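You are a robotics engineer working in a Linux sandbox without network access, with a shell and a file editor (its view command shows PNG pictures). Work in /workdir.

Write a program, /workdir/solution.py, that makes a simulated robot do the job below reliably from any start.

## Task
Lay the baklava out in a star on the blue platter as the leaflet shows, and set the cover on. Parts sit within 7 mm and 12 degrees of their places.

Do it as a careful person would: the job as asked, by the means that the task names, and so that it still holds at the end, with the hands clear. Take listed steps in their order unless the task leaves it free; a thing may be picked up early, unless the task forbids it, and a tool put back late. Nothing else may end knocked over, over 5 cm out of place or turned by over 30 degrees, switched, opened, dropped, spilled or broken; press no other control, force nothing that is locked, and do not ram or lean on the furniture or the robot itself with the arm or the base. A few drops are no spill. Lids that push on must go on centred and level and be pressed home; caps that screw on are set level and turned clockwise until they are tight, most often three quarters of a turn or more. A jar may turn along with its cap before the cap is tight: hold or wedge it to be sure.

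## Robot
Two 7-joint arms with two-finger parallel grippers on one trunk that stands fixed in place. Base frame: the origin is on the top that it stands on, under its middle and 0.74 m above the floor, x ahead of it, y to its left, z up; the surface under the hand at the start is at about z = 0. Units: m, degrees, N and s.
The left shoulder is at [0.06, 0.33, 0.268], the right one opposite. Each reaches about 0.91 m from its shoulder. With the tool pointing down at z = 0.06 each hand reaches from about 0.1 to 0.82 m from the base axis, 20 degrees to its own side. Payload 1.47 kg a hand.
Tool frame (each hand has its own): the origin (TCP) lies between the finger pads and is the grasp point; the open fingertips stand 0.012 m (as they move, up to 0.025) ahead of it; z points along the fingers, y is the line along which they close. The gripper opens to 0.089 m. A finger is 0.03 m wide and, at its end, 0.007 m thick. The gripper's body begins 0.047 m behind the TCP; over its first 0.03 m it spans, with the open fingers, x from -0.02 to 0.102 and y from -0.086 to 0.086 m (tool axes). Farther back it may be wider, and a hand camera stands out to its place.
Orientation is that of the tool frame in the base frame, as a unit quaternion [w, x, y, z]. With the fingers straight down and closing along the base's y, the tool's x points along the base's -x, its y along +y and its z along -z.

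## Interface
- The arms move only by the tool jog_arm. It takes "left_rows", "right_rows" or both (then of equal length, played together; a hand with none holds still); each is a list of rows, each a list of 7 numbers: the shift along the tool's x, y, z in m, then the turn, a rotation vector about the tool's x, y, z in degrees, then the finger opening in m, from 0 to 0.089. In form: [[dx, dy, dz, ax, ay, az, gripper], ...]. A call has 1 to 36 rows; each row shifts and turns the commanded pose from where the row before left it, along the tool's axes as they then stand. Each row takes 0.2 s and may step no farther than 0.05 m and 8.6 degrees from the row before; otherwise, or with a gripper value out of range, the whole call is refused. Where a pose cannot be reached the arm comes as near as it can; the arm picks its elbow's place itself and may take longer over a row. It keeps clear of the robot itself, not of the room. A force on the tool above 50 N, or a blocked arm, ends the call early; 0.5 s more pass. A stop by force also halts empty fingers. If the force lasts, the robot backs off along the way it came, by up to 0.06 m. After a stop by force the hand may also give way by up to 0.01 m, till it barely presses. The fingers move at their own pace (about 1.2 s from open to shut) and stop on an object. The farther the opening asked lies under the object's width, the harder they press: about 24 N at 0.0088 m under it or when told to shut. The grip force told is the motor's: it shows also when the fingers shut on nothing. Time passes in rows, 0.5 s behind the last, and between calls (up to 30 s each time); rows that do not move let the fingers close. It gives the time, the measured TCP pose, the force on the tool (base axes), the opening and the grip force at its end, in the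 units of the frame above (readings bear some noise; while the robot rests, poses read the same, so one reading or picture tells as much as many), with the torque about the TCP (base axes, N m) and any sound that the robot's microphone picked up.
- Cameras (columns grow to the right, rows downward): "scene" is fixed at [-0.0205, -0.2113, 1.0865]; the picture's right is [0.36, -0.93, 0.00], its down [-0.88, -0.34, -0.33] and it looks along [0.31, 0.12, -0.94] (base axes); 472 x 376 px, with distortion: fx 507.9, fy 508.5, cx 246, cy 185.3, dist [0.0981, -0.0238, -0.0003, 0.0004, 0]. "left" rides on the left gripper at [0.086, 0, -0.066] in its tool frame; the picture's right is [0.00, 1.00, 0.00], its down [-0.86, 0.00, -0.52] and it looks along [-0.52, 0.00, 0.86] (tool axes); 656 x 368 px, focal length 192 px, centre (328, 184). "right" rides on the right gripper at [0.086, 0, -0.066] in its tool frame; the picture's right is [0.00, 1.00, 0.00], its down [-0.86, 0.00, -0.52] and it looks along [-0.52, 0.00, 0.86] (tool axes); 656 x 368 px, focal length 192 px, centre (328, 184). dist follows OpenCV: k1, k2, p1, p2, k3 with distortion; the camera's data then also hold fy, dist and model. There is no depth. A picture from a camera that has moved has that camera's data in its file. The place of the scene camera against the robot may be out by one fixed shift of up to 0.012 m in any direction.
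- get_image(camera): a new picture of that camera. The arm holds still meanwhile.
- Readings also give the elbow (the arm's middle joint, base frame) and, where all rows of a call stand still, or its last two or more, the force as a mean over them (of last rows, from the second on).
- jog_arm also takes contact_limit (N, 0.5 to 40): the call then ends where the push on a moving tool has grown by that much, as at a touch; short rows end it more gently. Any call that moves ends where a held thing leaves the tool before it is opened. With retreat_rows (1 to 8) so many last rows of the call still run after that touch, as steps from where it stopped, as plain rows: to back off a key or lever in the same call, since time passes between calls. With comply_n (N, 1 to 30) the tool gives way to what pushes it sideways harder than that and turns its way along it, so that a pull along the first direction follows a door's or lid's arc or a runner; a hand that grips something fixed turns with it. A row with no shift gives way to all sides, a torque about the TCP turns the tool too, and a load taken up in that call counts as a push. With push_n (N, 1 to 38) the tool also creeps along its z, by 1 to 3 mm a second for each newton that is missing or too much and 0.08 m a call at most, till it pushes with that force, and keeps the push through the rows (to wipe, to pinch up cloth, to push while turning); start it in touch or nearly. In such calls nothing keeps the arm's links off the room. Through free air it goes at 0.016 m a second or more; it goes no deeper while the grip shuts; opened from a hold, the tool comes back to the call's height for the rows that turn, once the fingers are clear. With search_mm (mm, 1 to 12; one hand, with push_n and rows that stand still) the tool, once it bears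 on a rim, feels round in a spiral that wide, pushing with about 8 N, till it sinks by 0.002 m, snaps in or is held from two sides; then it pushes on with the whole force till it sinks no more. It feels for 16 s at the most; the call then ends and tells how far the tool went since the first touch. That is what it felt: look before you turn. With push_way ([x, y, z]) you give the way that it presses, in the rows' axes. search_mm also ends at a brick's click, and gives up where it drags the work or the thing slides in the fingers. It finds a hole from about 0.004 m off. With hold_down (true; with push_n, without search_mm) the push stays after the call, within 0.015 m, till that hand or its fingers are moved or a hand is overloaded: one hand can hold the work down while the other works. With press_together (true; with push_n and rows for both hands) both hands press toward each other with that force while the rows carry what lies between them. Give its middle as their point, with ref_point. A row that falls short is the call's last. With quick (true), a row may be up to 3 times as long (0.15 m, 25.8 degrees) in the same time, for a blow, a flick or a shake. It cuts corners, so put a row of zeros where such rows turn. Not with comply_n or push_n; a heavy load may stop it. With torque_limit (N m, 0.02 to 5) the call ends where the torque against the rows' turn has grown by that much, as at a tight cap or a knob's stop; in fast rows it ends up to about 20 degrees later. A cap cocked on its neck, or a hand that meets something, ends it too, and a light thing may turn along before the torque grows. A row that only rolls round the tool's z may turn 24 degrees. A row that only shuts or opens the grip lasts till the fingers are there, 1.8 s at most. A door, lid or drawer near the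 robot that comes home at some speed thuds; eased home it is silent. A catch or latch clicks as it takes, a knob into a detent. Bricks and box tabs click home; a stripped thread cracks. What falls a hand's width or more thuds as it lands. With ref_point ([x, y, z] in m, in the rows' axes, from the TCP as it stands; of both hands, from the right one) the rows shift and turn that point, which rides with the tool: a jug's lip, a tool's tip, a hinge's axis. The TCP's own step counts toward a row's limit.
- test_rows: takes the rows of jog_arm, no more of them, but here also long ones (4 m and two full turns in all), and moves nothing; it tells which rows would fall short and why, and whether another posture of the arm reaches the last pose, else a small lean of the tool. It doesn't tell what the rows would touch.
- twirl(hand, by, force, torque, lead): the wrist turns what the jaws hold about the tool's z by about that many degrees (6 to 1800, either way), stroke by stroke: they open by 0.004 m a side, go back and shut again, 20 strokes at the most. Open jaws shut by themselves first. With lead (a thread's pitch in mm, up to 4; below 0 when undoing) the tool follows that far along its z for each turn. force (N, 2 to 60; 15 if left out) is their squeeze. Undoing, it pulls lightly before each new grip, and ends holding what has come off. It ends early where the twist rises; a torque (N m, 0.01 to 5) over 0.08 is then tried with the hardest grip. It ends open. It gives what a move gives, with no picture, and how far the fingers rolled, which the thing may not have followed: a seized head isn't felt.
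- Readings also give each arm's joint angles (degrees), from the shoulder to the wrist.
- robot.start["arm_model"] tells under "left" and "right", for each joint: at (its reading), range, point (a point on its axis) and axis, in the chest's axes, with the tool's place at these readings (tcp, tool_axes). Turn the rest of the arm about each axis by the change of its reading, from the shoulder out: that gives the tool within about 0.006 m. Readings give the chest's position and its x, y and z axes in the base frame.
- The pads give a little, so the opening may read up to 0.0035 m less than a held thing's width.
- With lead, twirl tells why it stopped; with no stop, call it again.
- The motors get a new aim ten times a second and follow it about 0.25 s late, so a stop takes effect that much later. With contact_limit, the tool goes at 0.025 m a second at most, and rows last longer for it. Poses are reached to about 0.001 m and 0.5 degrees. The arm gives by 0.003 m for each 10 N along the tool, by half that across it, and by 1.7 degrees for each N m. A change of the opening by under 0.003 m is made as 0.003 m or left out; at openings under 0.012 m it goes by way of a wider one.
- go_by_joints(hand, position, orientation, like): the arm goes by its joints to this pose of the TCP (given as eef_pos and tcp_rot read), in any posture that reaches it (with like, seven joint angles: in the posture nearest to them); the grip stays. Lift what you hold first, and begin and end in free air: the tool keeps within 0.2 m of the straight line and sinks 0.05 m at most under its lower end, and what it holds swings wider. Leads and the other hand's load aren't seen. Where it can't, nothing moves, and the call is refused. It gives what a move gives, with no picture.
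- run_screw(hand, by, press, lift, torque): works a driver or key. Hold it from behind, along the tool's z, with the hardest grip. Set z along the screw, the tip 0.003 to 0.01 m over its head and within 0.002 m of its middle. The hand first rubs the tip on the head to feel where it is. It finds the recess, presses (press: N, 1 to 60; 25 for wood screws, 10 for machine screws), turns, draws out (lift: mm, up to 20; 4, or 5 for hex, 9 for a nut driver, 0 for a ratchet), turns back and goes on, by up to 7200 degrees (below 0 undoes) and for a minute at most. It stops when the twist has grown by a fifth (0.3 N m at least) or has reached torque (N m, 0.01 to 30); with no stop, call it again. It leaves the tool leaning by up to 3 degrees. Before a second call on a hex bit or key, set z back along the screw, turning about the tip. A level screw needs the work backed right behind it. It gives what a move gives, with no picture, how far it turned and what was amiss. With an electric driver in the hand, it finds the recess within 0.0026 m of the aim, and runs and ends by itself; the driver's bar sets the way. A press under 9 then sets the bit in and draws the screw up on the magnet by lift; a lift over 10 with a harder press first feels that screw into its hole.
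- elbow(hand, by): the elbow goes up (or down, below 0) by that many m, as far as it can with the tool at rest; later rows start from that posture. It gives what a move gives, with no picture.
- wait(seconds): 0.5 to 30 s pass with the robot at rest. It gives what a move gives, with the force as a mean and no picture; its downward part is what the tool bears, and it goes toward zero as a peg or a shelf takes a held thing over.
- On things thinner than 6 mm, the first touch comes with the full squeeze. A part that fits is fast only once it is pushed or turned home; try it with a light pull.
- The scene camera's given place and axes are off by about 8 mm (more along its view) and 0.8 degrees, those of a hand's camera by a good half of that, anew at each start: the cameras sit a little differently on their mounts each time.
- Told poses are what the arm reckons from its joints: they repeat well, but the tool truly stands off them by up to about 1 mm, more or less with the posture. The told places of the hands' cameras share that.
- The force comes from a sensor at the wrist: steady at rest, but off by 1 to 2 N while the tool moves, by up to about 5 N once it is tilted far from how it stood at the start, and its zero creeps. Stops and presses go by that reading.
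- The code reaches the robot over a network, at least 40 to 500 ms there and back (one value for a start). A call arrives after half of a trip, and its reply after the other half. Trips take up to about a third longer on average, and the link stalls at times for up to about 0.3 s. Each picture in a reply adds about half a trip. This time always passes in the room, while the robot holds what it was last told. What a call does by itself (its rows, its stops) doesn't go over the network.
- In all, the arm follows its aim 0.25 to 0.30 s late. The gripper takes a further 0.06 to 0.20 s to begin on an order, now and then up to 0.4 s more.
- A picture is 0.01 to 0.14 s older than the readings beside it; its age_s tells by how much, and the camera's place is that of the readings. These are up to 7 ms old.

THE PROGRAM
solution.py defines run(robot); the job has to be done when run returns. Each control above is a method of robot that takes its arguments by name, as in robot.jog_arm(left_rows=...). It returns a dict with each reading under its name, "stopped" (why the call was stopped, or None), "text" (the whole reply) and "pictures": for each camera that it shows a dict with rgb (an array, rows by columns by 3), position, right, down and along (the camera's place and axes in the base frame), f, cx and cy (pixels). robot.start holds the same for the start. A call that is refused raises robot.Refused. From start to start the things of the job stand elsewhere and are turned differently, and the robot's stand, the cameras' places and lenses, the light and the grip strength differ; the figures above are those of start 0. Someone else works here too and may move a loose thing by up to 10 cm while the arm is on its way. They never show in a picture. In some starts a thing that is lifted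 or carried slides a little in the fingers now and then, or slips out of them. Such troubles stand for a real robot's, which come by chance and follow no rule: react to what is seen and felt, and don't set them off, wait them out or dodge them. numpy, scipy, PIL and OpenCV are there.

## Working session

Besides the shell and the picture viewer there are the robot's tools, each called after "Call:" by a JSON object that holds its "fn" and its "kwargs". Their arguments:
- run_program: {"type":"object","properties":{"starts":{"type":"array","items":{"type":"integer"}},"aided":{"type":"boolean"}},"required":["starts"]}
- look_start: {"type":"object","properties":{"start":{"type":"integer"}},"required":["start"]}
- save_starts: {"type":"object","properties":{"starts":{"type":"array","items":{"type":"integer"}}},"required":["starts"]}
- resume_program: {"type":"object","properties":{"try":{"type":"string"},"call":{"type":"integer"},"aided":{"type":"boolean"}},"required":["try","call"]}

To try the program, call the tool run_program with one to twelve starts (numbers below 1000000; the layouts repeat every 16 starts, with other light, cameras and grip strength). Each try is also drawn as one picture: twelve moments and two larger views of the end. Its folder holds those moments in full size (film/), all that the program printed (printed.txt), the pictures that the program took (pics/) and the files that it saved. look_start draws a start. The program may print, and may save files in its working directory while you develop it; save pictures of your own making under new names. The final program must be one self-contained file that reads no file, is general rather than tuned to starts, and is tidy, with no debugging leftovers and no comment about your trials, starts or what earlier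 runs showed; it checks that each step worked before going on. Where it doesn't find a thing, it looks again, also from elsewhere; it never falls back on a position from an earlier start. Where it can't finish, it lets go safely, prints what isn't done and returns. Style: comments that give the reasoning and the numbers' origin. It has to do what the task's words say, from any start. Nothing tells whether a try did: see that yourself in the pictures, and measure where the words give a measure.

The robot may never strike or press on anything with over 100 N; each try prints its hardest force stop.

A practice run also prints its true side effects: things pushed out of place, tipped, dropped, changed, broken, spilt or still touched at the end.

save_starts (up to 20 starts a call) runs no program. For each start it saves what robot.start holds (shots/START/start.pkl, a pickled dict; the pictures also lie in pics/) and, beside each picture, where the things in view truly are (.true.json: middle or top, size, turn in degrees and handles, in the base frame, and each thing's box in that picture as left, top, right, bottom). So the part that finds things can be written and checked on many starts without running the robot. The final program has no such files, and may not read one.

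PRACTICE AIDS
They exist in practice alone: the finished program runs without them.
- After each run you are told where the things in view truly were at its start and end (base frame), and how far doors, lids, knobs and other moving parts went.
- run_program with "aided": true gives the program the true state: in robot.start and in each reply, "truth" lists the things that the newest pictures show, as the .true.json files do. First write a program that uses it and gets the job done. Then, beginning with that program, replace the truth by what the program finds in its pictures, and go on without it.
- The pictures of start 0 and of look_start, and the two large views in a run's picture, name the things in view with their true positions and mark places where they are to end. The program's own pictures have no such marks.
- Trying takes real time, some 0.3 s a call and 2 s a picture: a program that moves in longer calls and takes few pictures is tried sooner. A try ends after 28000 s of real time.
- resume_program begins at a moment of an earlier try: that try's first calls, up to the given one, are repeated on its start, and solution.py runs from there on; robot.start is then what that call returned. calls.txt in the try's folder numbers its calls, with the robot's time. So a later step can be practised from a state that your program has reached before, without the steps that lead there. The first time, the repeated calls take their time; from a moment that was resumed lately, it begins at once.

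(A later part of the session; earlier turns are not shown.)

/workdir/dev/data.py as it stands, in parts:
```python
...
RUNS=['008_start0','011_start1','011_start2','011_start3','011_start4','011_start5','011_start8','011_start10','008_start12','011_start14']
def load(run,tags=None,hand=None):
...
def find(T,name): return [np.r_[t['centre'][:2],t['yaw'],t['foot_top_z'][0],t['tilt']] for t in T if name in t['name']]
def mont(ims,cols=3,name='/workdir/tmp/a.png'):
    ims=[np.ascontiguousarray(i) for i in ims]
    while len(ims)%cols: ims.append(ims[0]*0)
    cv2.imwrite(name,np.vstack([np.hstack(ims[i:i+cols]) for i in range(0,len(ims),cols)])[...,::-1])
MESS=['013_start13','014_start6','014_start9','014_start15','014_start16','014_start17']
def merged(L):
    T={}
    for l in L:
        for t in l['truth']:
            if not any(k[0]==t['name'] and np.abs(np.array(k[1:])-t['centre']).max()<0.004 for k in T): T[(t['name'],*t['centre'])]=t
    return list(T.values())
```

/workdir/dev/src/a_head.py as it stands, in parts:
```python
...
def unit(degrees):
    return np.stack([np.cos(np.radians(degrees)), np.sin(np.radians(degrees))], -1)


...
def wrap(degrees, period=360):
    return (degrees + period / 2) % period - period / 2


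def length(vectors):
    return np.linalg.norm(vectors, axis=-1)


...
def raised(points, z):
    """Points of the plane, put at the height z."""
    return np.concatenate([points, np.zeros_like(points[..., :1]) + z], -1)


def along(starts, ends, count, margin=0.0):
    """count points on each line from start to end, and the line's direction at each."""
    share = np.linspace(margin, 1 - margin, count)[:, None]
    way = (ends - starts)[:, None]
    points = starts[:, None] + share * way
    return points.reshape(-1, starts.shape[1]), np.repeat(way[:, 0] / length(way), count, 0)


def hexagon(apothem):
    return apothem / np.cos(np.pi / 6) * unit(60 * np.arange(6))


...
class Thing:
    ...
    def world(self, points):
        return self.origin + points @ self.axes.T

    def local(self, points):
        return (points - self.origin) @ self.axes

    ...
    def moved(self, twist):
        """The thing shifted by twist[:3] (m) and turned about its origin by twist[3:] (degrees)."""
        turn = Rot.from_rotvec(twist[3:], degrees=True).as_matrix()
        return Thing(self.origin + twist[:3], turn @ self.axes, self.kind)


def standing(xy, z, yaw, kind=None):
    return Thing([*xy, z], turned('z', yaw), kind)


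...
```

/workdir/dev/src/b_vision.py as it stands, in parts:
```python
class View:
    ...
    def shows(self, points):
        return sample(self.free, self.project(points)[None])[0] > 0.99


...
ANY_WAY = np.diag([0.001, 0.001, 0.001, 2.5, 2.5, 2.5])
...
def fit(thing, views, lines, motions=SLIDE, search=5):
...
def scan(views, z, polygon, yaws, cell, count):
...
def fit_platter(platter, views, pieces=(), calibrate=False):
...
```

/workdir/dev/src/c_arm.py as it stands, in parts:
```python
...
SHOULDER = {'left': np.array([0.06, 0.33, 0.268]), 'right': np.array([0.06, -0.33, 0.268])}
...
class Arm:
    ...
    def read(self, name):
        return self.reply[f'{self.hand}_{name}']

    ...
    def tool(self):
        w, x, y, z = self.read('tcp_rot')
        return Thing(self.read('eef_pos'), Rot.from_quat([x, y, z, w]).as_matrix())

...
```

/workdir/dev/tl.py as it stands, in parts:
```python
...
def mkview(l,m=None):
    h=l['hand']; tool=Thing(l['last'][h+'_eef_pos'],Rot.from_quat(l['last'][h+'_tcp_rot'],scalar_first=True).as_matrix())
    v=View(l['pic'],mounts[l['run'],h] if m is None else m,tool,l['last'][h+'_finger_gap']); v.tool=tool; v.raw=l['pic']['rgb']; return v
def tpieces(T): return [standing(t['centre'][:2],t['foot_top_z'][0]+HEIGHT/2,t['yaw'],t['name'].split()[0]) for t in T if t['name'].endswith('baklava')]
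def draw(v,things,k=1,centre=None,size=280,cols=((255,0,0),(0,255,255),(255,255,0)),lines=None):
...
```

View /workdir/tmp/a.png

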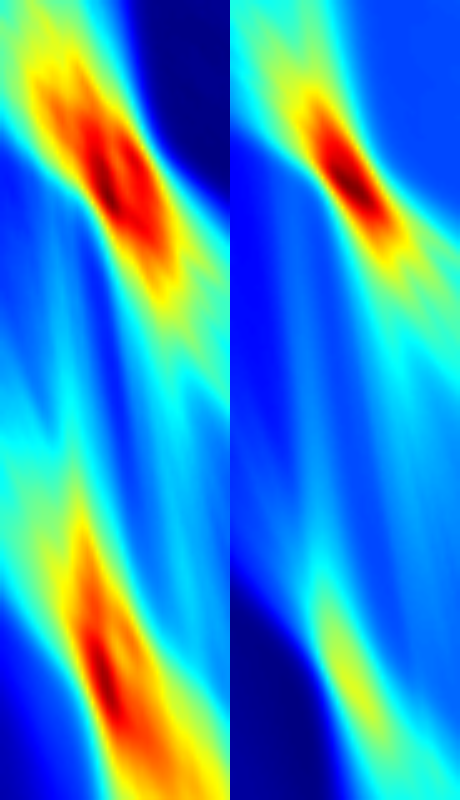

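```bash
cd /workdir/dev; cat > t12.py <<'E'
from tl import *
import sys
COVER=hexagon(0.1067)
def cover_lines(cover, view):
    rings=[cover.world(raised(COVER,z)) for z in (0.0025,0.052)]
    points,directions=along(np.vstack(rings),np.vstack(np.roll(rings,-1,1)),8,0.1)
    side=np.cross(directions,points-view.eye); side*=0.0021/length(side)[:,None]
    points,directions=np.vstack([points+side,points-side]),np.vstack([directions]*2)
    seen=view.shows(points)
    return points[seen],directions[seen]
BROAD=ANY_WAY*[1,1,1,.2,.2,.2]
for r in MESS:
    L=load(r,['cover']); V=[mkview(l) for l in L]; t=find(merged(L),'cover')[0]
    for c in scan(V,0.052,COVER,np.arange(0,60,4),0.003,3):
        p,s=fit(standing(c.xy,0,c.yaw),V,cover_lines,BROAD[[0,1,5]],6); print(round(c.sc,2),round(s,2),((p.xy-t[:2])*1e3).round(1),round(wrap(p.yaw-t[2],60),1),end='; ')
    print()
rng=np.random.default_rng(0)
for tag in ('coverhover','covergrip','coverlift','coverover','coverdone'):
  print(tag)
  for r in RUNS:
    for l in load(r,[tag]):
        v=mkview(l); t=find(l['truth'],'cover')[0]; c=standing(t[:2],t[3],t[2])
        p,s=fit(c.moved(rng.uniform(-4,4,3)@BROAD[[0,1,5]]),[v],cover_lines,BROAD[[0,1,5]],6)
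        q,s2=fit(p.moved(rng.uniform(-3,3,3)@BROAD[[2,3,4]]),[v],cover_lines,BROAD[[2,3,4]],6); q,s2=fit(q,[v],cover_lines,BROAD,0)
        o=''
        if tag in ('coverover','coverdone'):
            tp=find(l['truth'],'sided')[0]; pl,sh=fit_platter(standing(tp[:2]+rng.uniform(-.004,.004,2),0,tp[2]),[v],tpieces(l['truth'])); o=(((pl.xy-tp[:2])*1e3).round(1),round(float(wrap(pl.yaw-tp[2],60)),1),round(float(sh),2))
        print('  ',r[4:],round(s,2),((p.xy-t[:2])*1e3).round(1),round(wrap(p.yaw-t[2],60),1),'|',round(s2,2),((q.origin-c.origin)*1e3).round(1),round(q.tilt,1),t[4],*o)
E=[]
for r in RUNS+MESS:
    for l in load(r,['over','placed']):
        tp=find(l['truth'],'sided')
        v=mkview(l)
        if not tp or length(v.tool.xy-tp[0][:2])>0.1: continue
        tp=tp[0]; pl,sh=fit_platter(standing(tp[:2]+rng.uniform(-.003,.003,2),0,tp[2]),[v],tpieces(l['truth']))
        d=rng.uniform(0.015,0.08)*unit(rng.uniform(0,360)); p2,sh2=fit_platter(standing(tp[:2]+d,0,tp[2]),[v],tpieces(l['truth']))
        E.append((l['tag']=='over',v.tool.origin[2],length(pl.xy-tp[:2])*1e3,abs(wrap(pl.yaw-tp[2],60)),sh,sh2*(length(p2.xy-tp[:2]-d)<0.004)))
E=np.array(E)
for k in ((E[:,0]==1)&(E[:,1]<0.085),(E[:,0]==1)&(E[:,1]>0.085),E[:,0]==0): print(k.sum()); print(np.percentile(E[k,1:],[0,5,50,95,100],axis=0).T.round(2))
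E
python t12.py
```

```text
0.64 0.56 [ 0.2 -0.6] -0.3; 0.31 0.22 [32.4 18.1] -0.1; 0.31 0.21 [ 34.1 -20.6] -0.0; 
0.68 0.58 [-0.1  0.1] 0.6; 0.32 0.23 [36.3 -7.3] 0.8; 0.26 0.21 [-11.9  35.8] 0.5; 
0.64 0.58 [-0.7  0.4] -0.1; 0.26 0.24 [26.5 29.2] 0.4; 0.25 0.2 [  8.1 -30. ] -0.3; 
0.64 0.54 [0.6 1.2] 0.3; 0.32 0.26 [ 18.3 -10.1] 0.4; 0.24 0.21 [130.8 172.1] -0.4; 
0.63 0.6 [ 0.4 -0.7] 0.3; 0.28 0.22 [-16.  -31.5] 0.4; 0.26 0.26 [16.7 31. ] 0.4; 
0.64 0.58 [-0.5  0.5] -0.3; 0.31 0.22 [-17.3  34.1] -0.5; 0.29 0.21 [19.6 31.6] -0.1; 
coverhover
   start0 0.56 [-1.4 -3.7] 0.1 | 0.57 [-1.6 -3.6 -0.1] 0.5 0.0
   start1 0.54 [ 0.5 -0.7] -0.1 | 0.6 [ 0.6 -0.9  0.9] 0.7 0.0
   start2 0.51 [0.6 0.9] 0.1 | 0.57 [0.8 0.7 0.1] 0.7 0.0
   start3 0.53 [ 0.8 -1.7] 0.5 | 0.6 [ 0.9 -1.9  0.8] 0.8 0.0
   start4 0.57 [ 0.1 -0.7] -0.4 | 0.59 [ 0.1 -0.9  0.7] 0.4 0.0
   start5 0.54 [-1.1 -3.5] 0.1 | 0.59 [-0.9 -3.4 -0.1] 0.9 0.0
   start8 0.48 [ 0.6 -0.9] -0.0 | 0.55 [ 0.7 -0.8  0.4] 1.0 0.0
   start10 0.53 [-3.4 -2.1] -0.5 | 0.6 [-3.4 -2.  -0.8] 0.4 0.0
   start12 0.57 [-0.4 -1. ] 0.3 | 0.58 [-0.3 -1.  -0. ] 0.9 0.0
   start14 0.6 [ 0.7 -4. ] 0.2 | 0.61 [ 0.7 -3.8  0.3] 0.6 0.0
covergrip
   start0 0.55 [ 1.  -1.3] 0.1 | 0.58 [ 1.1 -1.5  0.1] 0.4 0.0
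   start1 0.59 [ 0.4 -0.2] -0.3 | 0.6 [ 0.4 -0.3  0.3] 0.2 0.0
   start2 0.58 [0.8 0.5] -0.1 | 0.6 [ 0.9  0.5 -0.3] 0.3 0.0
   start3 0.58 [ 0.9 -1.3] 0.3 | 0.59 [ 1.  -1.3 -0.1] 0.1 0.0
   start4 0.55 [-0.2 -0.5] -0.6 | 0.58 [-0.2 -0.6 -0.1] 0.3 0.0
   start5 0.6 [0.9 0.2] 0.1 | 0.61 [ 1.   0.  -0.1] 0.2 0.0
   start8 0.6 [ 0.6 -0.7] -0.3 | 0.63 [ 0.6 -0.7 -0.2] 0.2 0.0
   start10 0.52 [-0.5 -0. ] -0.3 | 0.55 [-0.5 -0.2  0.1] 0.4 0.0
   start12 0.56 [ 0.5 -1.2] 0.3 | 0.64 [ 0.6 -0.9 -0.5] 0.2 0.0
   start14 0.54 [ 1.1 -4.1] 0.0 | 0.54 [ 1.2 -4.   0.1] 0.4 0.0
coverlift
   start0 0.64 [ 1.3 -1.5] 0.1 | 0.67 [ 1.4 -1.6 -0.1] 0.2 0.0
   start1 0.65 [ 1.2 -0.5] -0.3 | 0.67 [ 1.3 -0.6  0.2] 0.3 0.0
   start2 0.66 [0.9 0.4] -0.1 | 0.69 [ 1.   0.5 -0.4] 0.2 0.0
   start3 0.62 [ 0.2 -0.6] 0.4 | 0.67 [ 0.2 -0.8  0.6] 0.2 0.0
   start4 0.6 [ 0.7 -0.8] -0.5 | 0.67 [ 0.9 -0.7 -0.4] 0.2 0.0
   start5 0.59 [0.6 0.6] 0.1 | 0.7 [ 0.7  0.7 -0.7] 0.1 0.0
   start8 0.68 [ 0.8 -0.6] -0.3 | 0.71 [ 0.9 -0.7  0.3] 0.1 0.0
   start10 0.59 [-0.2  0. ] -0.4 | 0.64 [-0.2 -0.2  0.5] 0.3 0.0
   start12 0.53 [ 0.8 -0.7] 0.4 | 0.67 [ 0.9 -0.3 -0.9] 0.1 0.0
   start14 0.62 [1.1 0.6] -0.0 | 0.67 [1.1 0.4 0.6] 0.3 0.0
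coverover
   start0 0.63 [ 0.8 -0. ] 0.2 | 0.65 [ 1.  -0.1  0.1] 0.2 0.0 [ 1.1 -1.2] 0.6 0.68
   start1 0.62 [ 0.6 -0.6] 0.1 | 0.63 [ 0.6 -0.7  0.1] 0.1 0.0 [3.6 2.3] 0.4 0.49
   start2 0.63 [0.9 0.7] -0.4 | 0.68 [1.1 0.5 0.2] 0.4 0.0 [ 1.2 -6.9] 0.0 0.66
   start3 0.53 [-0.4  0.5] 0.2 | 0.62 [-0.2  0.1  0.8] 0.8 0.0 [-0.4 -1. ] 0.1 0.7
   start4 0.59 [ 0.7 -1.4] 0.1 | 0.61 [ 0.6 -1.7  0.4] 0.1 0.0 [1.4 0. ] -0.7 0.84
   start5 0.56 [1.1 0.4] 0.0 | 0.62 [1.1 0.3 0.6] 0.2 0.0 [ 0.1 -6.8] 0.5 0.66
   start8 0.47 [0.5 0.2] -0.3 | 0.64 [ 0.3 -0.3  1.1] 0.4 0.0 [ 0.6 -4.6] 0.3 0.63
   start10 0.62 [-0.7  0.2] 0.5 | 0.64 [-0.7 -0.   0.3] 0.2 0.0 [-0.7  0.1] -0.2 0.83
   start12 0.65 [ 0.6 -0.7] -0.5 | 0.66 [ 0.5 -0.8  0.2] 0.1 0.0 [ 1.2 -1.4] -0.1 0.76
   start14 0.52 [0.7 0.7] 0.1 | 0.66 [0.7 0.4 1. ] 0.2 0.0 [0.4 1.3] 0.5 0.72
coverdone
   start0 0.59 [ 1.1 -0.8] 0.1 | 0.7 [ 1.2 -0.8  1.2] 0.5 0.0 [-2.8 -3.7] 0.4 0.22
   start1 0.59 [-0.  -0.7] 0.2 | 0.71 [-0.1 -0.9  1.6] 0.1 0.0 [ 1.  -1.3] -0.1 0.77
   start2 0.62 [ 0.8 -0. ] -0.2 | 0.68 [ 0.9 -0.1  0.9] 0.5 0.0 [ 1.2 -8. ] -0.1 0.62
   start3 0.58 [-0.1 -0.7] 0.6 | 0.67 [-0.3 -0.6  0.7] 0.5 0.0 [-0.1 -1.2] 0.3 0.9
   start4 0.59 [ 1.1 -1.4] 0.1 | 0.69 [ 0.9 -1.5  1.3] 0.1 0.0 [ 1.1 -1.4] -0.7 0.88
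   start5 0.43 [5.7 5.4] 1.1 | 0.52 [6.5 5.3 8. ] 5.0 3.0 [-5.8 -4.4] 9.9 0.28
   start8 0.54 [-0.4 -1. ] -0.0 | 0.64 [-0.4 -0.8  1. ] 0.8 0.0 [ 0.1 -5.9] -0.5 0.46
   start10 0.6 [-0.3 -0.5] 0.3 | 0.66 [-0.4 -0.4  0.9] 0.4 0.0 [-0.1 -0.6] -0.8 0.89
   start12 0.61 [ 0.3 -1.4] -0.5 | 0.67 [ 0.3 -1.4  0.6] 0.4 0.0 [ 1.1 -9.8] 0.3 0.48
   start14 0.58 [ 1.1 -2.7] 0.4 | 0.57 [ 1.2 -2.4  0.6] 0.9 0.0 [-2.4 -6.4] 5.2 0.32
130
[[0.05 0.06 0.07 0.08 0.08]
 [0.05 0.14 0.8  2.26 2.75]
 [0.03 0.14 0.42 0.82 1.03]
 [0.64 0.84 0.99 1.   1.  ]
 [0.   0.   0.   0.04 0.24]]
26
[[0.09 0.09 0.1  0.1  0.1 ]
 [0.04 0.19 0.8  1.57 1.58]
 [0.07 0.1  0.3  0.51 0.67]
 [0.8  0.82 0.95 1.   1.  ]
 [0.   0.   0.   0.   0.  ]]
111
[[0.12 0.12 0.12 0.13 0.13]
 [0.08 0.15 0.63 2.28 2.57]
 [0.05 0.16 0.37 0.79 0.83]
 [0.78 0.87 1.   1.   1.  ]
 [0.   0.   0.   0.   0.37]]
```

```bash
cd /workdir/dev; cat > t13.py <<'E'
from tl import *
exec(open('t12.py').read().split('for r in MESS')[0])
ims=[]
for r in RUNS:
    for l in load(r,['coverhover','covergrip','coverlift','coverdone']):
        v=mkview(l); t=find(l['truth'],'cover')[0]; c=standing(t[:2],t[3],t[2])
        p,s=fit(c,[v],cover_lines,BROAD[[0,1,5]],6)
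        if r[4:] in('start0','start5','start10','start14','start2'):
            print(r[4:],l['tag'],((p.xy-t[:2])*1e3).round(1),t[:2],v.tool.origin,(v.tool.local(v.told.origin)*1e3).round(1),l['cam']['age_s'],l['last']['right_force'],l['last']['right_joint angles'])
        if length(p.xy-t[:2])>0.003: ims.append(draw(v,[[c],[p]],1,lines=cover_lines))
mont(ims,3)
E
python t13.py; grep -n -i "cover" /workdir/runs/011_start5/printed.txt
```

```text
start0 coverhover [-1.5 -3.7] [ 0.245 -0.49 ] [ 0.2462 -0.4891  0.1495] [ 86.2   1.  -65.8] 0.099 [-0.6, -0.3, -0.4] [15.7, -67.7, -52.5, 161.9, -48.3, 79.0, -67.8]
start0 covergrip [ 1.  -1.3] [ 0.246 -0.49 ] [ 0.2468 -0.4884  0.0847] [ 86.1   0.8 -65.7] 0.123 [-0.4, 0.2, 0.1] [16.4, -62.0, -65.9, 166.9, -60.3, 67.8, -65.7]
start0 coverlift [ 1.3 -1.5] [ 0.246 -0.49 ] [ 0.2471 -0.4886  0.1354] [ 86.2   0.6 -65.8] 0.109 [-0.7, -0.1, -3.6] [15.8, -67.0, -55.0, 163.2, -50.6, 76.9, -67.4]
start0 coverdone [ 1.1 -0.8] [ 0.303 -0.155] [ 0.3047 -0.1534  0.1805] [ 85.8   1.1 -65.6] 0.101 [-0.6, 0.0, -0.4] [70.8, -36.8, -32.9, 152.8, -21.9, 60.8, -39.7]
start2 coverhover [0.5 0.9] [ 0.25  -0.508] [ 0.2511 -0.5071  0.1499] [ 87.2   0.3 -66.1] 0.085 [0.5, -0.2, 0.8] [1.0, -51.0, -43.5, 161.4, -36.1, 65.0, -79.7]
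start2 covergrip [0.8 0.6] [ 0.251 -0.508] [ 0.2515 -0.5076  0.0858] [ 87.2  -0.1 -66. ] 0.082 [0.4, -0.4, 0.5] [2.1, -40.2, -52.9, 166.6, -42.9, 49.0, -78.8]
start2 coverlift [0.9 0.4] [ 0.251 -0.508] [ 0.251  -0.5074  0.1353] [ 87.2   0.5 -66.5] 0.085 [0.3, -0.2, -2.4] [1.2, -49.5, -45.6, 162.8, -37.9, 62.0, -79.5]
start2 coverdone [0.9 0. ] [ 0.319 -0.164] [ 0.3189 -0.164   0.1801] [ 87.    0.6 -66.1] 0.072 [0.4, -0.2, 0.6] [45.2, -30.1, -11.8, 152.5, -7.3, 57.0, -49.9]
start5 coverhover [-1.1 -3.5] [ 0.284 -0.574] [ 0.2845 -0.5743  0.1501] [ 87.1   0.6 -66.6] 0.126 [-0.2, 0.0, 0.3] [4.8, -32.6, -50.9, 150.0, -30.5, 55.9, -85.5]
start5 covergrip [1.  0.1] [ 0.285 -0.575] [ 0.2849 -0.575   0.0854] [ 87.    0.9 -66.5] 0.107 [-1.5, 1.6, 3.3] [11.1, -22.0, -61.8, 154.4, -30.8, 40.4, -87.1]
start5 coverlift [0.6 0.6] [ 0.285 -0.575] [ 0.2848 -0.5744  0.1361] [ 86.9   0.6 -66.3] 0.124 [-0.3, 0.0, -2.6] [6.0, -31.1, -53.1, 151.1, -31.3, 53.0, -85.4]
start5 coverdone [6.  0.2] [ 0.351 -0.173] [ 0.3502 -0.1688  0.1815] [ 86.7   0.8 -66.4] 0.129 [-0.3, 0.3, 0.4] [41.2, -24.4, -11.5, 148.2, -5.8, 55.9, -52.8]
start10 coverhover [-3.4 -2.1] [ 0.264 -0.549] [ 0.2637 -0.5483  0.1494] [ 85.9  -0.3 -67.2] 0.129 [0.1, 0.0, 0.0] [6.4, -44.1, -51.6, 154.7, -38.0, 62.5, -78.5]
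start10 covergrip [-0.5 -0.1] [ 0.264 -0.549] [ 0.2638 -0.548   0.0855] [ 85.6   0.4 -66.3] 0.11 [-1.9, 2.2, 5.9] [9.8, -34.3, -62.3, 159.4, -42.9, 47.1, -78.3]
start10 coverlift [-0.2  0.1] [ 0.264 -0.549] [ 0.2638 -0.5484  0.1353] [ 85.7   0.4 -66.2] 0.131 [-0.1, -0.3, -3.0] [6.9, -42.7, -53.8, 155.9, -39.4, 59.5, -78.5]
start10 coverdone [-0.3 -0.5] [ 0.291 -0.194] [ 0.291  -0.1944  0.1805] [ 86.    0.6 -66.2] 0.135 [0.0, 0.0, -0.2] [44.2, -40.4, -13.2, 158.6, -9.6, 61.1, -45.3]
start14 coverhover [ 0.7 -4. ] [ 0.3   -0.451] [ 0.3007 -0.4502  0.1509] [ 86.9   0.4 -66.6] 0.047 [0.1, -0.1, -0.1] [-1.7, -39.0, -25.3, 161.1, -18.6, 56.8, -94.5]
start14 covergrip [ 1.1 -4.1] [ 0.3   -0.451] [ 0.3007 -0.4502  0.0863] [ 87.    0.6 -66.3] 0.048 [0.0, 0.6, 1.1] [-1.3, -28.2, -29.5, 166.8, -21.1, 40.4, -94.6]
start14 coverlift [1.1 0.7] [ 0.3   -0.452] [ 0.3003 -0.4504  0.1366] [ 87.    0.6 -66.5] 0.042 [0.6, 0.0, -2.7] [-1.7, -37.4, -26.2, 162.7, -19.4, 53.5, -94.4]
start14 coverdone [1.  0.8] [ 0.284 -0.104] [ 0.2844 -0.1028  0.1794] [ 87.    0.8 -66.1] 0.019 [0.3, 0.0, 0.2] [31.9, -27.3, 12.9, 150.6, 7.2, 56.2, -45.9]
181:  cover [array([   0.35 ,   -0.169, -147.   ,    0.048,    0.   ])] [array([  0.35,  -0.17, -87.  ,   0.  ,   0.  ])] 0.03
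184:  cover [array([   0.351,   -0.173, -147.   ,    0.007,    3.   ])] [array([  0.35,  -0.17, -87.  ,   0.  ,   0.  ])]
```

View /workdir/tmp/a.png

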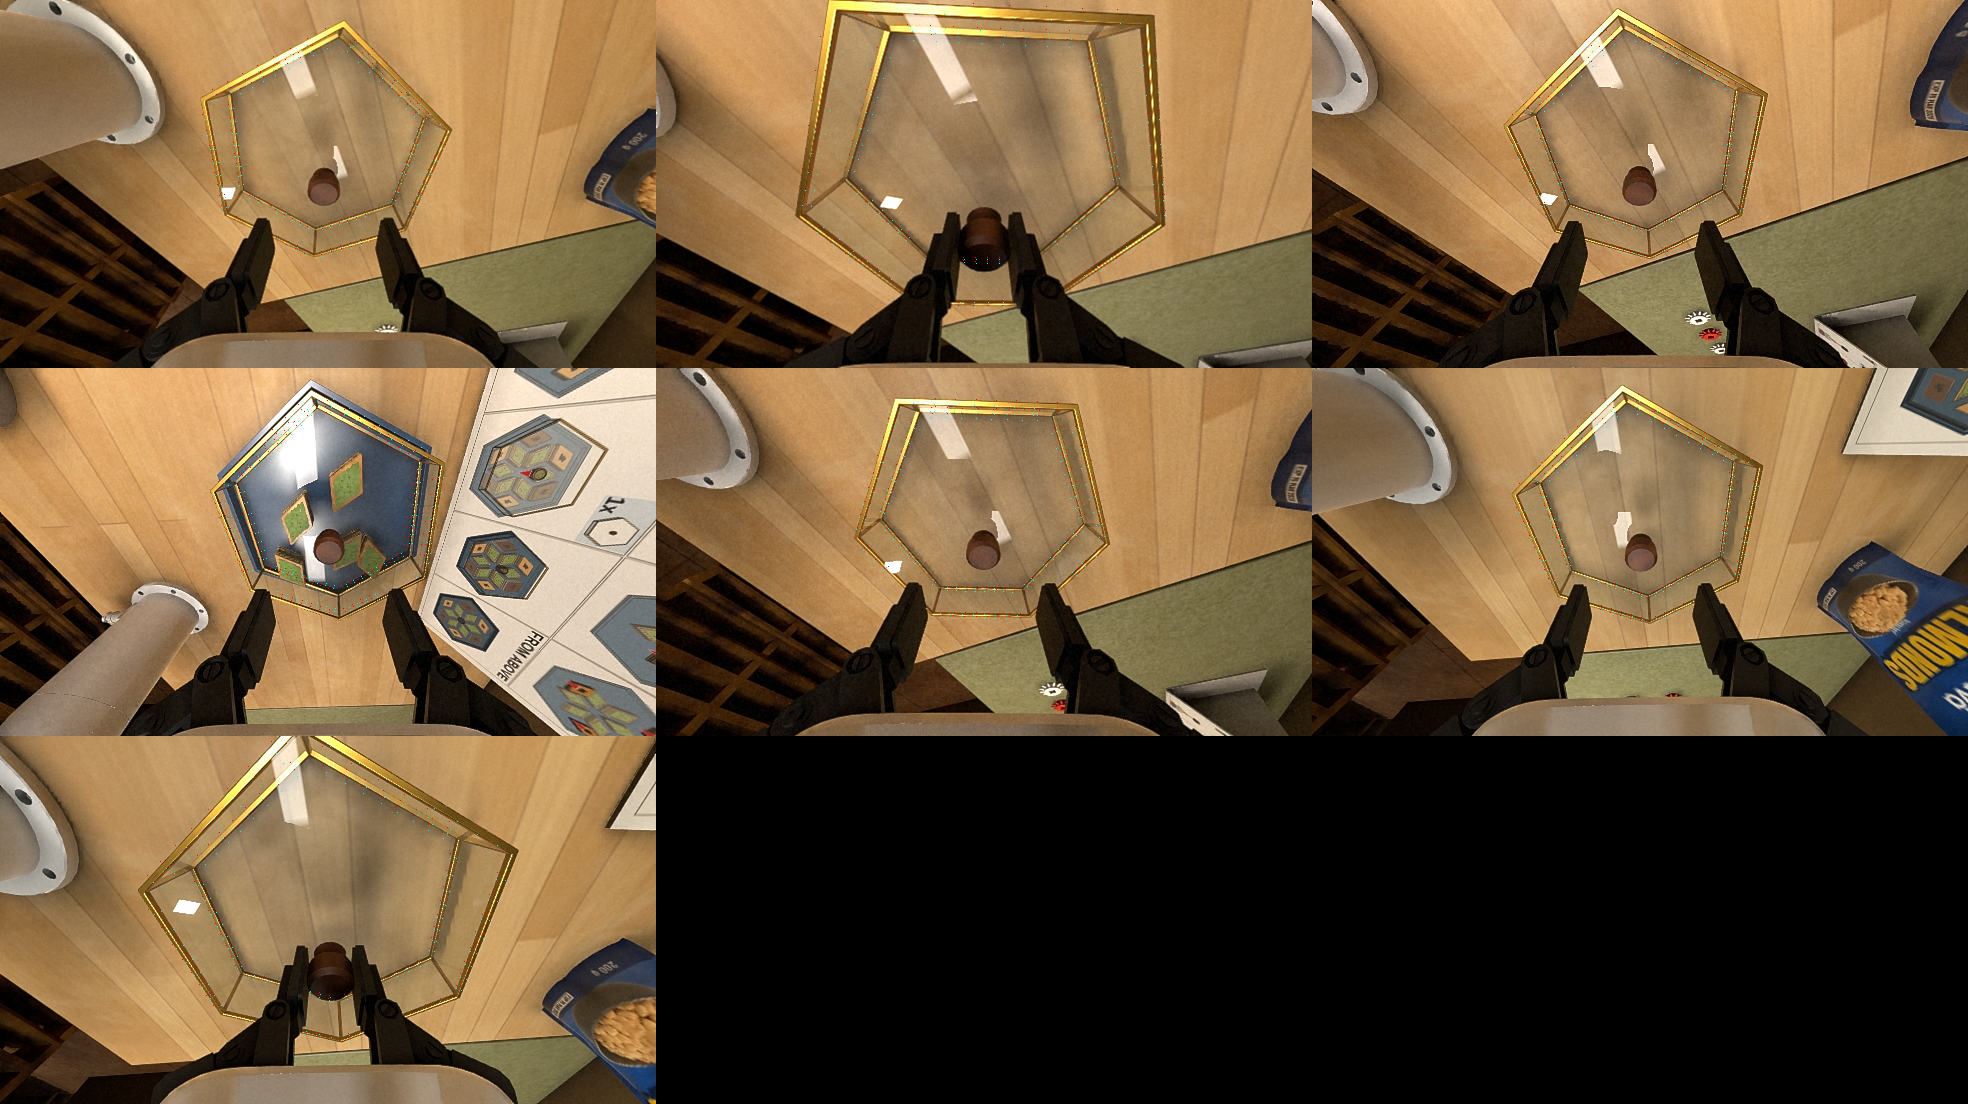

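```bash
cd /workdir/dev; cat > t14.py <<'E'
from tl import *
import json
log,calls=pickle.load(open('/workdir/runs/011_start3/log.pkl','rb'))
print({k:v for k,v in calls[-1].items() if not k.startswith(('left_','right_','truth'))})
G=[]
for r in RUNS+MESS:
    for c in pickle.load(open(f'/workdir/runs/{r}/log.pkl','rb'))[1]:
        if 'left_finger_gap' in c: G.append((c['left_finger_gap'],c['left_grip_force']))
G=np.array(G)
for a,b in zip([0,.0322,.0326,.0329,.0332,.0335,.034,.035,.036],[.0322,.0326,.0329,.0332,.0335,.034,.035,.036,.1]):
    k=(G[:,0]>=a)&(G[:,0]<b)
    if k.any(): print(a,b,k.sum(),np.percentile(G[k,1],[0,2,10,50,90,98,100]))
import glob
for s in range(16):
    T=json.load(open(glob.glob(f'/workdir/shots/{s}/pics/*scene.true.json')[0])); T=T if isinstance(T,list) else T.get('things',T)
    print(s,[(t['name'][:7],*t['centre'][:2],t.get('yaw')) for t in T if not t['name'].endswith('baklava')])
E
python t14.py; grep -n -B3 -A6 "MOVED platter" /workdir/runs/011_start*/printed.txt | cut -c1-220 | head -20; grep -h "MOVED" /workdir/runs/0*/printed.txt | cut -c1-200
```

```text
{'stopped': None, 'time': 297.1, "right joints allow a turn about the tool's z of": [290.0, -160.0], 'chest position': [0.0002, 0.0002, 0.2682], 'chest axes': [[1.0, 0.0, 0.0], [0.0, 1.0, 0.0], [0.0, 0.0, 1.0]]}
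0 0.0322 20 [ 0.    0.    0.    0.1   0.2  13.84 22.2 ]
0.0322 0.0326 22 [ 0.     0.     0.     0.05   0.1   12.222 21.   ]
0.0326 0.0329 2 [0. 0. 0. 0. 0. 0. 0.]
0.0329 0.0332 9 [ 0.     0.016  0.08   0.1   12.44  16.088 17.   ]
0.0332 0.0335 12 [0.    0.    0.    0.    0.55  1.458 1.7  ]
0.0335 0.034 353 [0.    2.004 2.5   3.2   4.5   4.8   5.3  ]
0.034 0.035 408 [0.    1.8   2.3   3.    4.8   6.358 7.1  ]
0.035 0.036 10 [0.1   0.352 1.36  2.75  3.67  4.894 5.2  ]
0.036 0.1 1331 [ 0.    0.    0.    0.1   0.1   3.64 17.1 ]
0 [('six-sid', 0.302, -0.154, -93.0), ('platter', 0.245, -0.49, 2.0), ('leaflet', 0.593, -0.096, -87.0), ('tea tin', 0.59, 0.295, -79.0)]
1 [('six-sid', 0.341, -0.098, -92.0), ('platter', 0.367, -0.414, 177.0), ('leaflet', 0.592, 0.027, -93.0), ('tea tin', 0.59, 0.395, -79.0)]
2 [('six-sid', 0.318, -0.164, -85.0), ('platter', 0.25, -0.508, 13.0), ('tea tin', 0.59, 0.295, -79.0), ('baklava', 0.297, 0.161, -92.0)]
3 [('six-sid', 0.291, -0.089, -99.0), ('platter', 0.276, -0.425, -64.0), ('leaflet', 0.585, 0.005, -90.0), ('tea tin', 0.59, 0.395, -79.0)]
4 [('six-sid', 0.296, -0.189, -87.0), ('platter', 0.257, -0.547, 91.0), ('leaflet', 0.578, -0.104, -94.0), ('tea tin', 0.59, 0.295, -79.0)]
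5 [('six-sid', 0.35, -0.169, -87.0), ('platter', 0.284, -0.574, -171.0), ('leaflet', 0.603, -0.17, -91.0), ('baklava', 0.326, 0.172, -94.0)]
6 [('six-sid', 0.318, -0.165, -83.0), ('platter', 0.265, -0.493, 108.0), ('tea tin', 0.59, 0.295, -79.0), ('baklava', 0.294, 0.174, -97.0)]
7 [('six-sid', 0.3, -0.173, -100.0), ('platter', 0.308, -0.499, 70.0), ('tea tin', 0.59, 0.295, -79.0), ('baklava', 0.312, 0.172, -91.0)]
8 [('six-sid', 0.212, -0.076, 90.0), ('platter', 0.308, -0.423, -18.0), ('tea tin', 0.59, 0.395, -79.0), ('leaflet', 0.592, -0.062, -93.0)]
9 [('six-sid', 0.356, -0.162, -88.0), ('platter', 0.236, -0.537, 106.0), ('tea tin', 0.59, 0.295, -79.0), ('leaflet', 0.602, -0.176, -91.0)]
10 [('six-sid', 0.291, -0.194, -67.0), ('platter', 0.264, -0.549, 152.0), ('leaflet', 0.592, -0.171, -86.0), ('baklava', 0.278, 0.163, -90.0)]
11 [('six-sid', 0.343, -0.17, -86.0), ('platter', 0.282, -0.513, -140.0), ('tea tin', 0.59, 0.295, -79.0), ('leaflet', 0.597, -0.089, -92.0)]
12 [('six-sid', 0.345, 0.032, -87.0), ('platter', 0.289, -0.3, 1.0), ('leaflet', 0.606, 0.106, -86.0), ('mill cr', 0.251, 0.949, -96.0)]
13 [('six-sid', 0.32, -0.167, -97.0), ('platter', 0.27, -0.483, -90.0), ('tea tin', 0.59, 0.295, -79.0), ('baklava', 0.296, 0.186, -79.0), ('leaflet', 0.593, -0.256, -90.0)]
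14 [('six-sid', 0.284, -0.103, -89.0), ('platter', 0.3, -0.451, -91.0), ('leaflet', 0.616, -0.191, -91.0), ('baklava', 0.292, 0.209, -84.0)]
15 [('six-sid', 0.287, -0.161, -94.0), ('platter', 0.348, -0.534, -92.0), ('tea tin', 0.59, 0.295, -79.0), ('baklava', 0.305, 0.168, -81.0)]
  MOVED piece [  0.195   0.152 -51.      0.004   0.   ] [  0.262   0.163 -51.      0.004   0.   ]
  MOVED piece [  0.384   0.156 -62.      0.004   0.   ] [  0.367   0.181 -63.      0.004   0.   ]
  MOVED piece [  0.292   0.175 -64.      0.004   0.   ] [  0.261   0.221 -64.      0.004   0.   ]
```

```bash
cd /workdir/dev; cat > t15.py <<'E'
from tl import *
import os
for d in sorted(glob.glob('/workdir/runs/*/log.pkl')):
    try: log=pickle.load(open(d,'rb'))[0]; log[0]['tag']
    except Exception as e: continue
    last={}
    for i,l in enumerate(log):
        for k in ('sided','tray','cover'):
            t=find(l['truth'] or [],k)
            if t:
                t=t[0]
                if k in last and length(last[k][:2]-t[:2])>0.006 and l['tag'] not in('coverover',): print(d.split('/')[-2],i,log[i-1]['tag'],l['tag'],k,last[k],t)
                last[k]=t
E
python t15.py; sed -n 1,200p /workdir/runs/011_start5/printed.txt | cut -c1-150 | grep -v '^$' | sed -n 18,42p
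```

```text
014_start6 20 over hover sided [  0.318  -0.165 -83.      0.      0.   ] [  0.326  -0.151 -80.      0.      0.   ]
  MOVED piece [  0.292   0.175 -64.      0.004   0.   ] [  0.261   0.221 -64.      0.004   0.   ]
t 93.5 pistachio [  0.224   0.18  -64.   ] left 0.03 [86.  0.] [93.  0.]
  grip 0.0335 3.3
  held err [-0.3 -0.1] 0.0 [0.044 0.   ]
  touch 0.2 [0.3, 0.3, 0.3]
  placed err [-1.3 -0.1] 0.0 [0.007 0.   ]
t 109.3 pistachio [  0.261   0.221 -64.   ] left 0.04 [146.   0.] [93.  0.]
  SHORT left [  0.261    0.221    0.0335 146.       0.    ] [0.2647, 0.2201, 0.036] [40.2, -22.2, -17.3, 176.3, -14.2, 25.7, 2.9] None
  grip 0.0356 3.5
  t 118.1 {'stopped in row 3 (left hand)': 'the held thing left the tool; the commanded pose is now the measured one'}
  SHORT left [  0.261    0.221    0.0735 146.       0.    ] [0.2597, 0.2222, 0.0591] [39.2, -31.4, -15.5, 176.5, -14.3, 34.9, 3.5] stopped in row 3 (l
  LOST 0.0312 0.0 [  0.2597   0.2222   0.0591 145.8115  -0.1432] stopped in row 3 (left hand): the held thing left the tool; the commanded pose is now
  lies [  0.262   0.227 -64.      0.004   0.   ]
t 119.4 pistachio [  0.262   0.227 -64.   ] left 0.04 [146.   0.] [93.  0.]
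  SHORT left [  0.262    0.227    0.0335 146.       0.    ] [0.2645, 0.2258, 0.0367] [38.1, -23.5, -16.3, 177.1, -15.4, 25.9, 3.0] None
  grip 0.0352 1.5
  t 126.4 {'stopped in row 3 (left hand)': 'the held thing left the tool; the commanded pose is now the measured one'}
  SHORT left [  0.262    0.227    0.0735 146.       0.    ] [0.2601, 0.2279, 0.0548] [37.9, -30.7, -16.2, 177.1, -14.4, 33.5, 2.0] stopped in row 3 (l
  LOST 0.0335 0.0 [  0.2601   0.2279   0.0548 146.1735  -0.0429] stopped in row 3 (left hand): the held thing left the tool; the commanded pose is now
  lies [  0.263   0.235 -64.      0.004   0.   ]
t 128.0 pistachio [  0.263   0.235 -64.   ] left 0.06 [146.   0.] [93.  0.]
  SHORT left [  0.263    0.235    0.0335 146.       0.    ] [0.2666, 0.2342, 0.038] [36.3, -24.6, -17.2, 177.6, -16.2, 26.4, 1.1] None
  grip 0.054 14.2
  t 134.5 {'stopped in row 4 (left hand)': 'the held thing left the tool; the commanded pose is now the measured one'}
  SHORT left [  0.263    0.235    0.0735 146.       0.    ] [0.2598, 0.2356, 0.0665] [36.4, -35.2, -16.3, 176.8, -14.6, 38.7, 0.4] stopped in row 4 (l
```

```bash
cd /workdir/dev; cat > t16.py <<'E'
from tl import *
for s in range(20):
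    st=pickle.load(open(f'/workdir/shots/{s}/start.pkl','rb')); m=st['arm_model']
    print(s,st['chest position'],m['left']['point'][1],m['right']['point'][1])
print(m['left']['range'])
D=[]
for r in RUNS+MESS:
    for c in pickle.load(open(f'/workdir/runs/{r}/log.pkl','rb'))[1]:
        if 'left_eef_pos' not in c: continue
        R=Rot.from_quat(c['left_tcp_rot'],scalar_first=True).as_matrix(); w=np.array(c['left_eef_pos'])-0.247*R[:,2]-SHOULDER['left']
        D.append((length(w),c['left_joint angles'][3],int(r[9:])))
        if r=='011_start5' and 110<c['time']<119: print(c['time'],c['left_eef_pos'],c['left_force'],c['left_joint angles'],length(w).round(3),c['left_elbow'])
D=np.array(D)
for s in np.unique(D[:,2]):
    d=D[D[:,2]==s]; o=np.argsort(d[:,0]); print(s,d[o[0],:2],d[o[-1],:2],np.interp([0.25,0.3,0.5],d[o,0],d[o,1]))
E
python t16.py
```

```text
0 [0.0, 0.0001, 0.2682] [0.06, 0.33, 0.0] [0.06, -0.33, 0.0]
1 [0.0001, -0.0, 0.268] [0.06, 0.33, 0.0] [0.06, -0.33, 0.0]
2 [0.0001, -0.0, 0.268] [0.06, 0.33, 0.0] [0.06, -0.33, 0.0]
3 [0.0002, 0.0002, 0.2682] [0.06, 0.33, 0.0] [0.06, -0.33, 0.0]
4 [-0.0002, 0.0, 0.2679] [0.06, 0.33, 0.0] [0.06, -0.33, 0.0]
5 [-0.0001, 0.0002, 0.2679] [0.06, 0.33, 0.0] [0.06, -0.33, 0.0]
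6 [-0.0, 0.0, 0.2679] [0.06, 0.33, 0.0] [0.06, -0.33, 0.0]
7 [0.0002, -0.0001, 0.2679] [0.06, 0.33, 0.0] [0.06, -0.33, 0.0]
8 [0.0001, -0.0001, 0.268] [0.06, 0.33, 0.0] [0.06, -0.33, 0.0]
9 [0.0001, 0.0001, 0.2682] [0.06, 0.33, 0.0] [0.06, -0.33, 0.0]
10 [-0.0, 0.0002, 0.2679] [0.06, 0.33, 0.0] [0.06, -0.33, 0.0]
11 [0.0001, 0.0001, 0.268] [0.06, 0.33, 0.0] [0.06, -0.33, 0.0]
12 [0.0, 0.0001, 0.2676] [0.06, 0.33, 0.0] [0.06, -0.33, 0.0]
13 [-0.0001, -0.0001, 0.2681] [0.06, 0.33, 0.0] [0.06, -0.33, 0.0]
14 [-0.0001, 0.0, 0.268] [0.06, 0.33, 0.0] [0.06, -0.33, 0.0]
15 [0.0, 0.0001, 0.2681] [0.06, 0.33, 0.0] [0.06, -0.33, 0.0]
16 [-0.0, -0.0, 0.2681] [0.06, 0.33, 0.0] [0.06, -0.33, 0.0]
17 [0.0001, 0.0001, 0.268] [0.06, 0.33, 0.0] [0.06, -0.33, 0.0]
18 [-0.0001, -0.0, 0.2679] [0.06, 0.33, 0.0] [0.06, -0.33, 0.0]
19 [0.0, 0.0, 0.2681] [0.06, 0.33, 0.0] [0.06, -0.33, 0.0]
[[-175.0, 175.0], [-116.0, 118.0], [-175.0, 175.0], [-3.0, 181.0], [-175.0, 175.0], [-95.0, 178.0], [-175.0, 175.0]]
112.8 [0.2631, 0.2215, 0.0929] [0.0, 0.2, 0.1] [39.9, -39.2, -15.6, 173.7, -13.3, 45.3, 2.9] 0.241 [-0.043, 0.4348, 0.5269]
114.5 [0.2647, 0.2201, 0.036] [0.2, -0.9, 6.9] [40.2, -22.2, -17.3, 176.3, -14.2, 25.7, 2.9] 0.233 [0.0209, 0.3843, 0.5579]
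117.1 [0.2635, 0.2204, 0.0351] [0.3, 0.4, 6.2] [39.9, -22.4, -17.1, 176.7, -14.5, 25.3, 3.1] 0.23 [0.0199, 0.384, 0.5579]
118.1 [0.2597, 0.2222, 0.0591] [-0.1, 0.2, -0.2] [39.2, -31.4, -15.5, 176.5, -14.3, 34.9, 3.5] 0.231 [-0.0158, 0.41, 0.5451]
0.0 [  0.2316 175.6   ] [ 0.6756 63.4   ] [170.733  163.034  121.3236]
1.0 [  0.2094 179.8   ] [ 0.6106 90.7   ] [171.2047 161.9602 119.2852]
2.0 [  0.2143 180.    ] [ 0.6435 80.4   ] [171.9191 163.0031 121.1955]
3.0 [  0.215 178.   ] [ 0.6162 87.4   ] [170.1128 162.2723 120.7492]
4.0 [  0.2227 178.3   ] [ 0.6559 75.6   ] [171.7214 162.9241 121.1194]
5.0 [  0.2186 179.    ] [ 0.6598 72.3   ] [170.7065 162.1044 119.4829]
6.0 [  0.2237 174.6   ] [ 0.6017 92.1   ] [171.2978 160.2603 110.805 ]
8.0 [  0.2055 180.1   ] [  0.5606 104.2   ] [172.7249 163.5368 120.5458]
9.0 [  0.2308 171.1   ] [ 0.648 78.5  ] [166.9948 159.3449 119.8203]
10.0 [  0.2326 175.1   ] [ 0.6654 70.8   ] [172.5195 163.1392 121.3147]
12.0 [  0.2022 181.1   ] [  0.5129 117.7   ] [172.0374 160.8351 121.1573]
13.0 [  0.2421 172.7   ] [ 0.6087 91.9   ] [170.8178 156.3478 121.2619]
14.0 [  0.2219 177.    ] [ 0.5862 98.2   ] [172.8439 163.0054 121.2674]
15.0 [  0.2193 178.2   ] [ 0.6162 79.8   ] [169.1023 158.638  120.8505]
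16.0 [  0.2636 170.3   ] [ 0.6065 93.1   ] [170.3    162.5531 121.3   ]
17.0 [  0.2121 180.1   ] [ 0.5902 97.8   ] [170.7438 162.4131 118.965 ]
```

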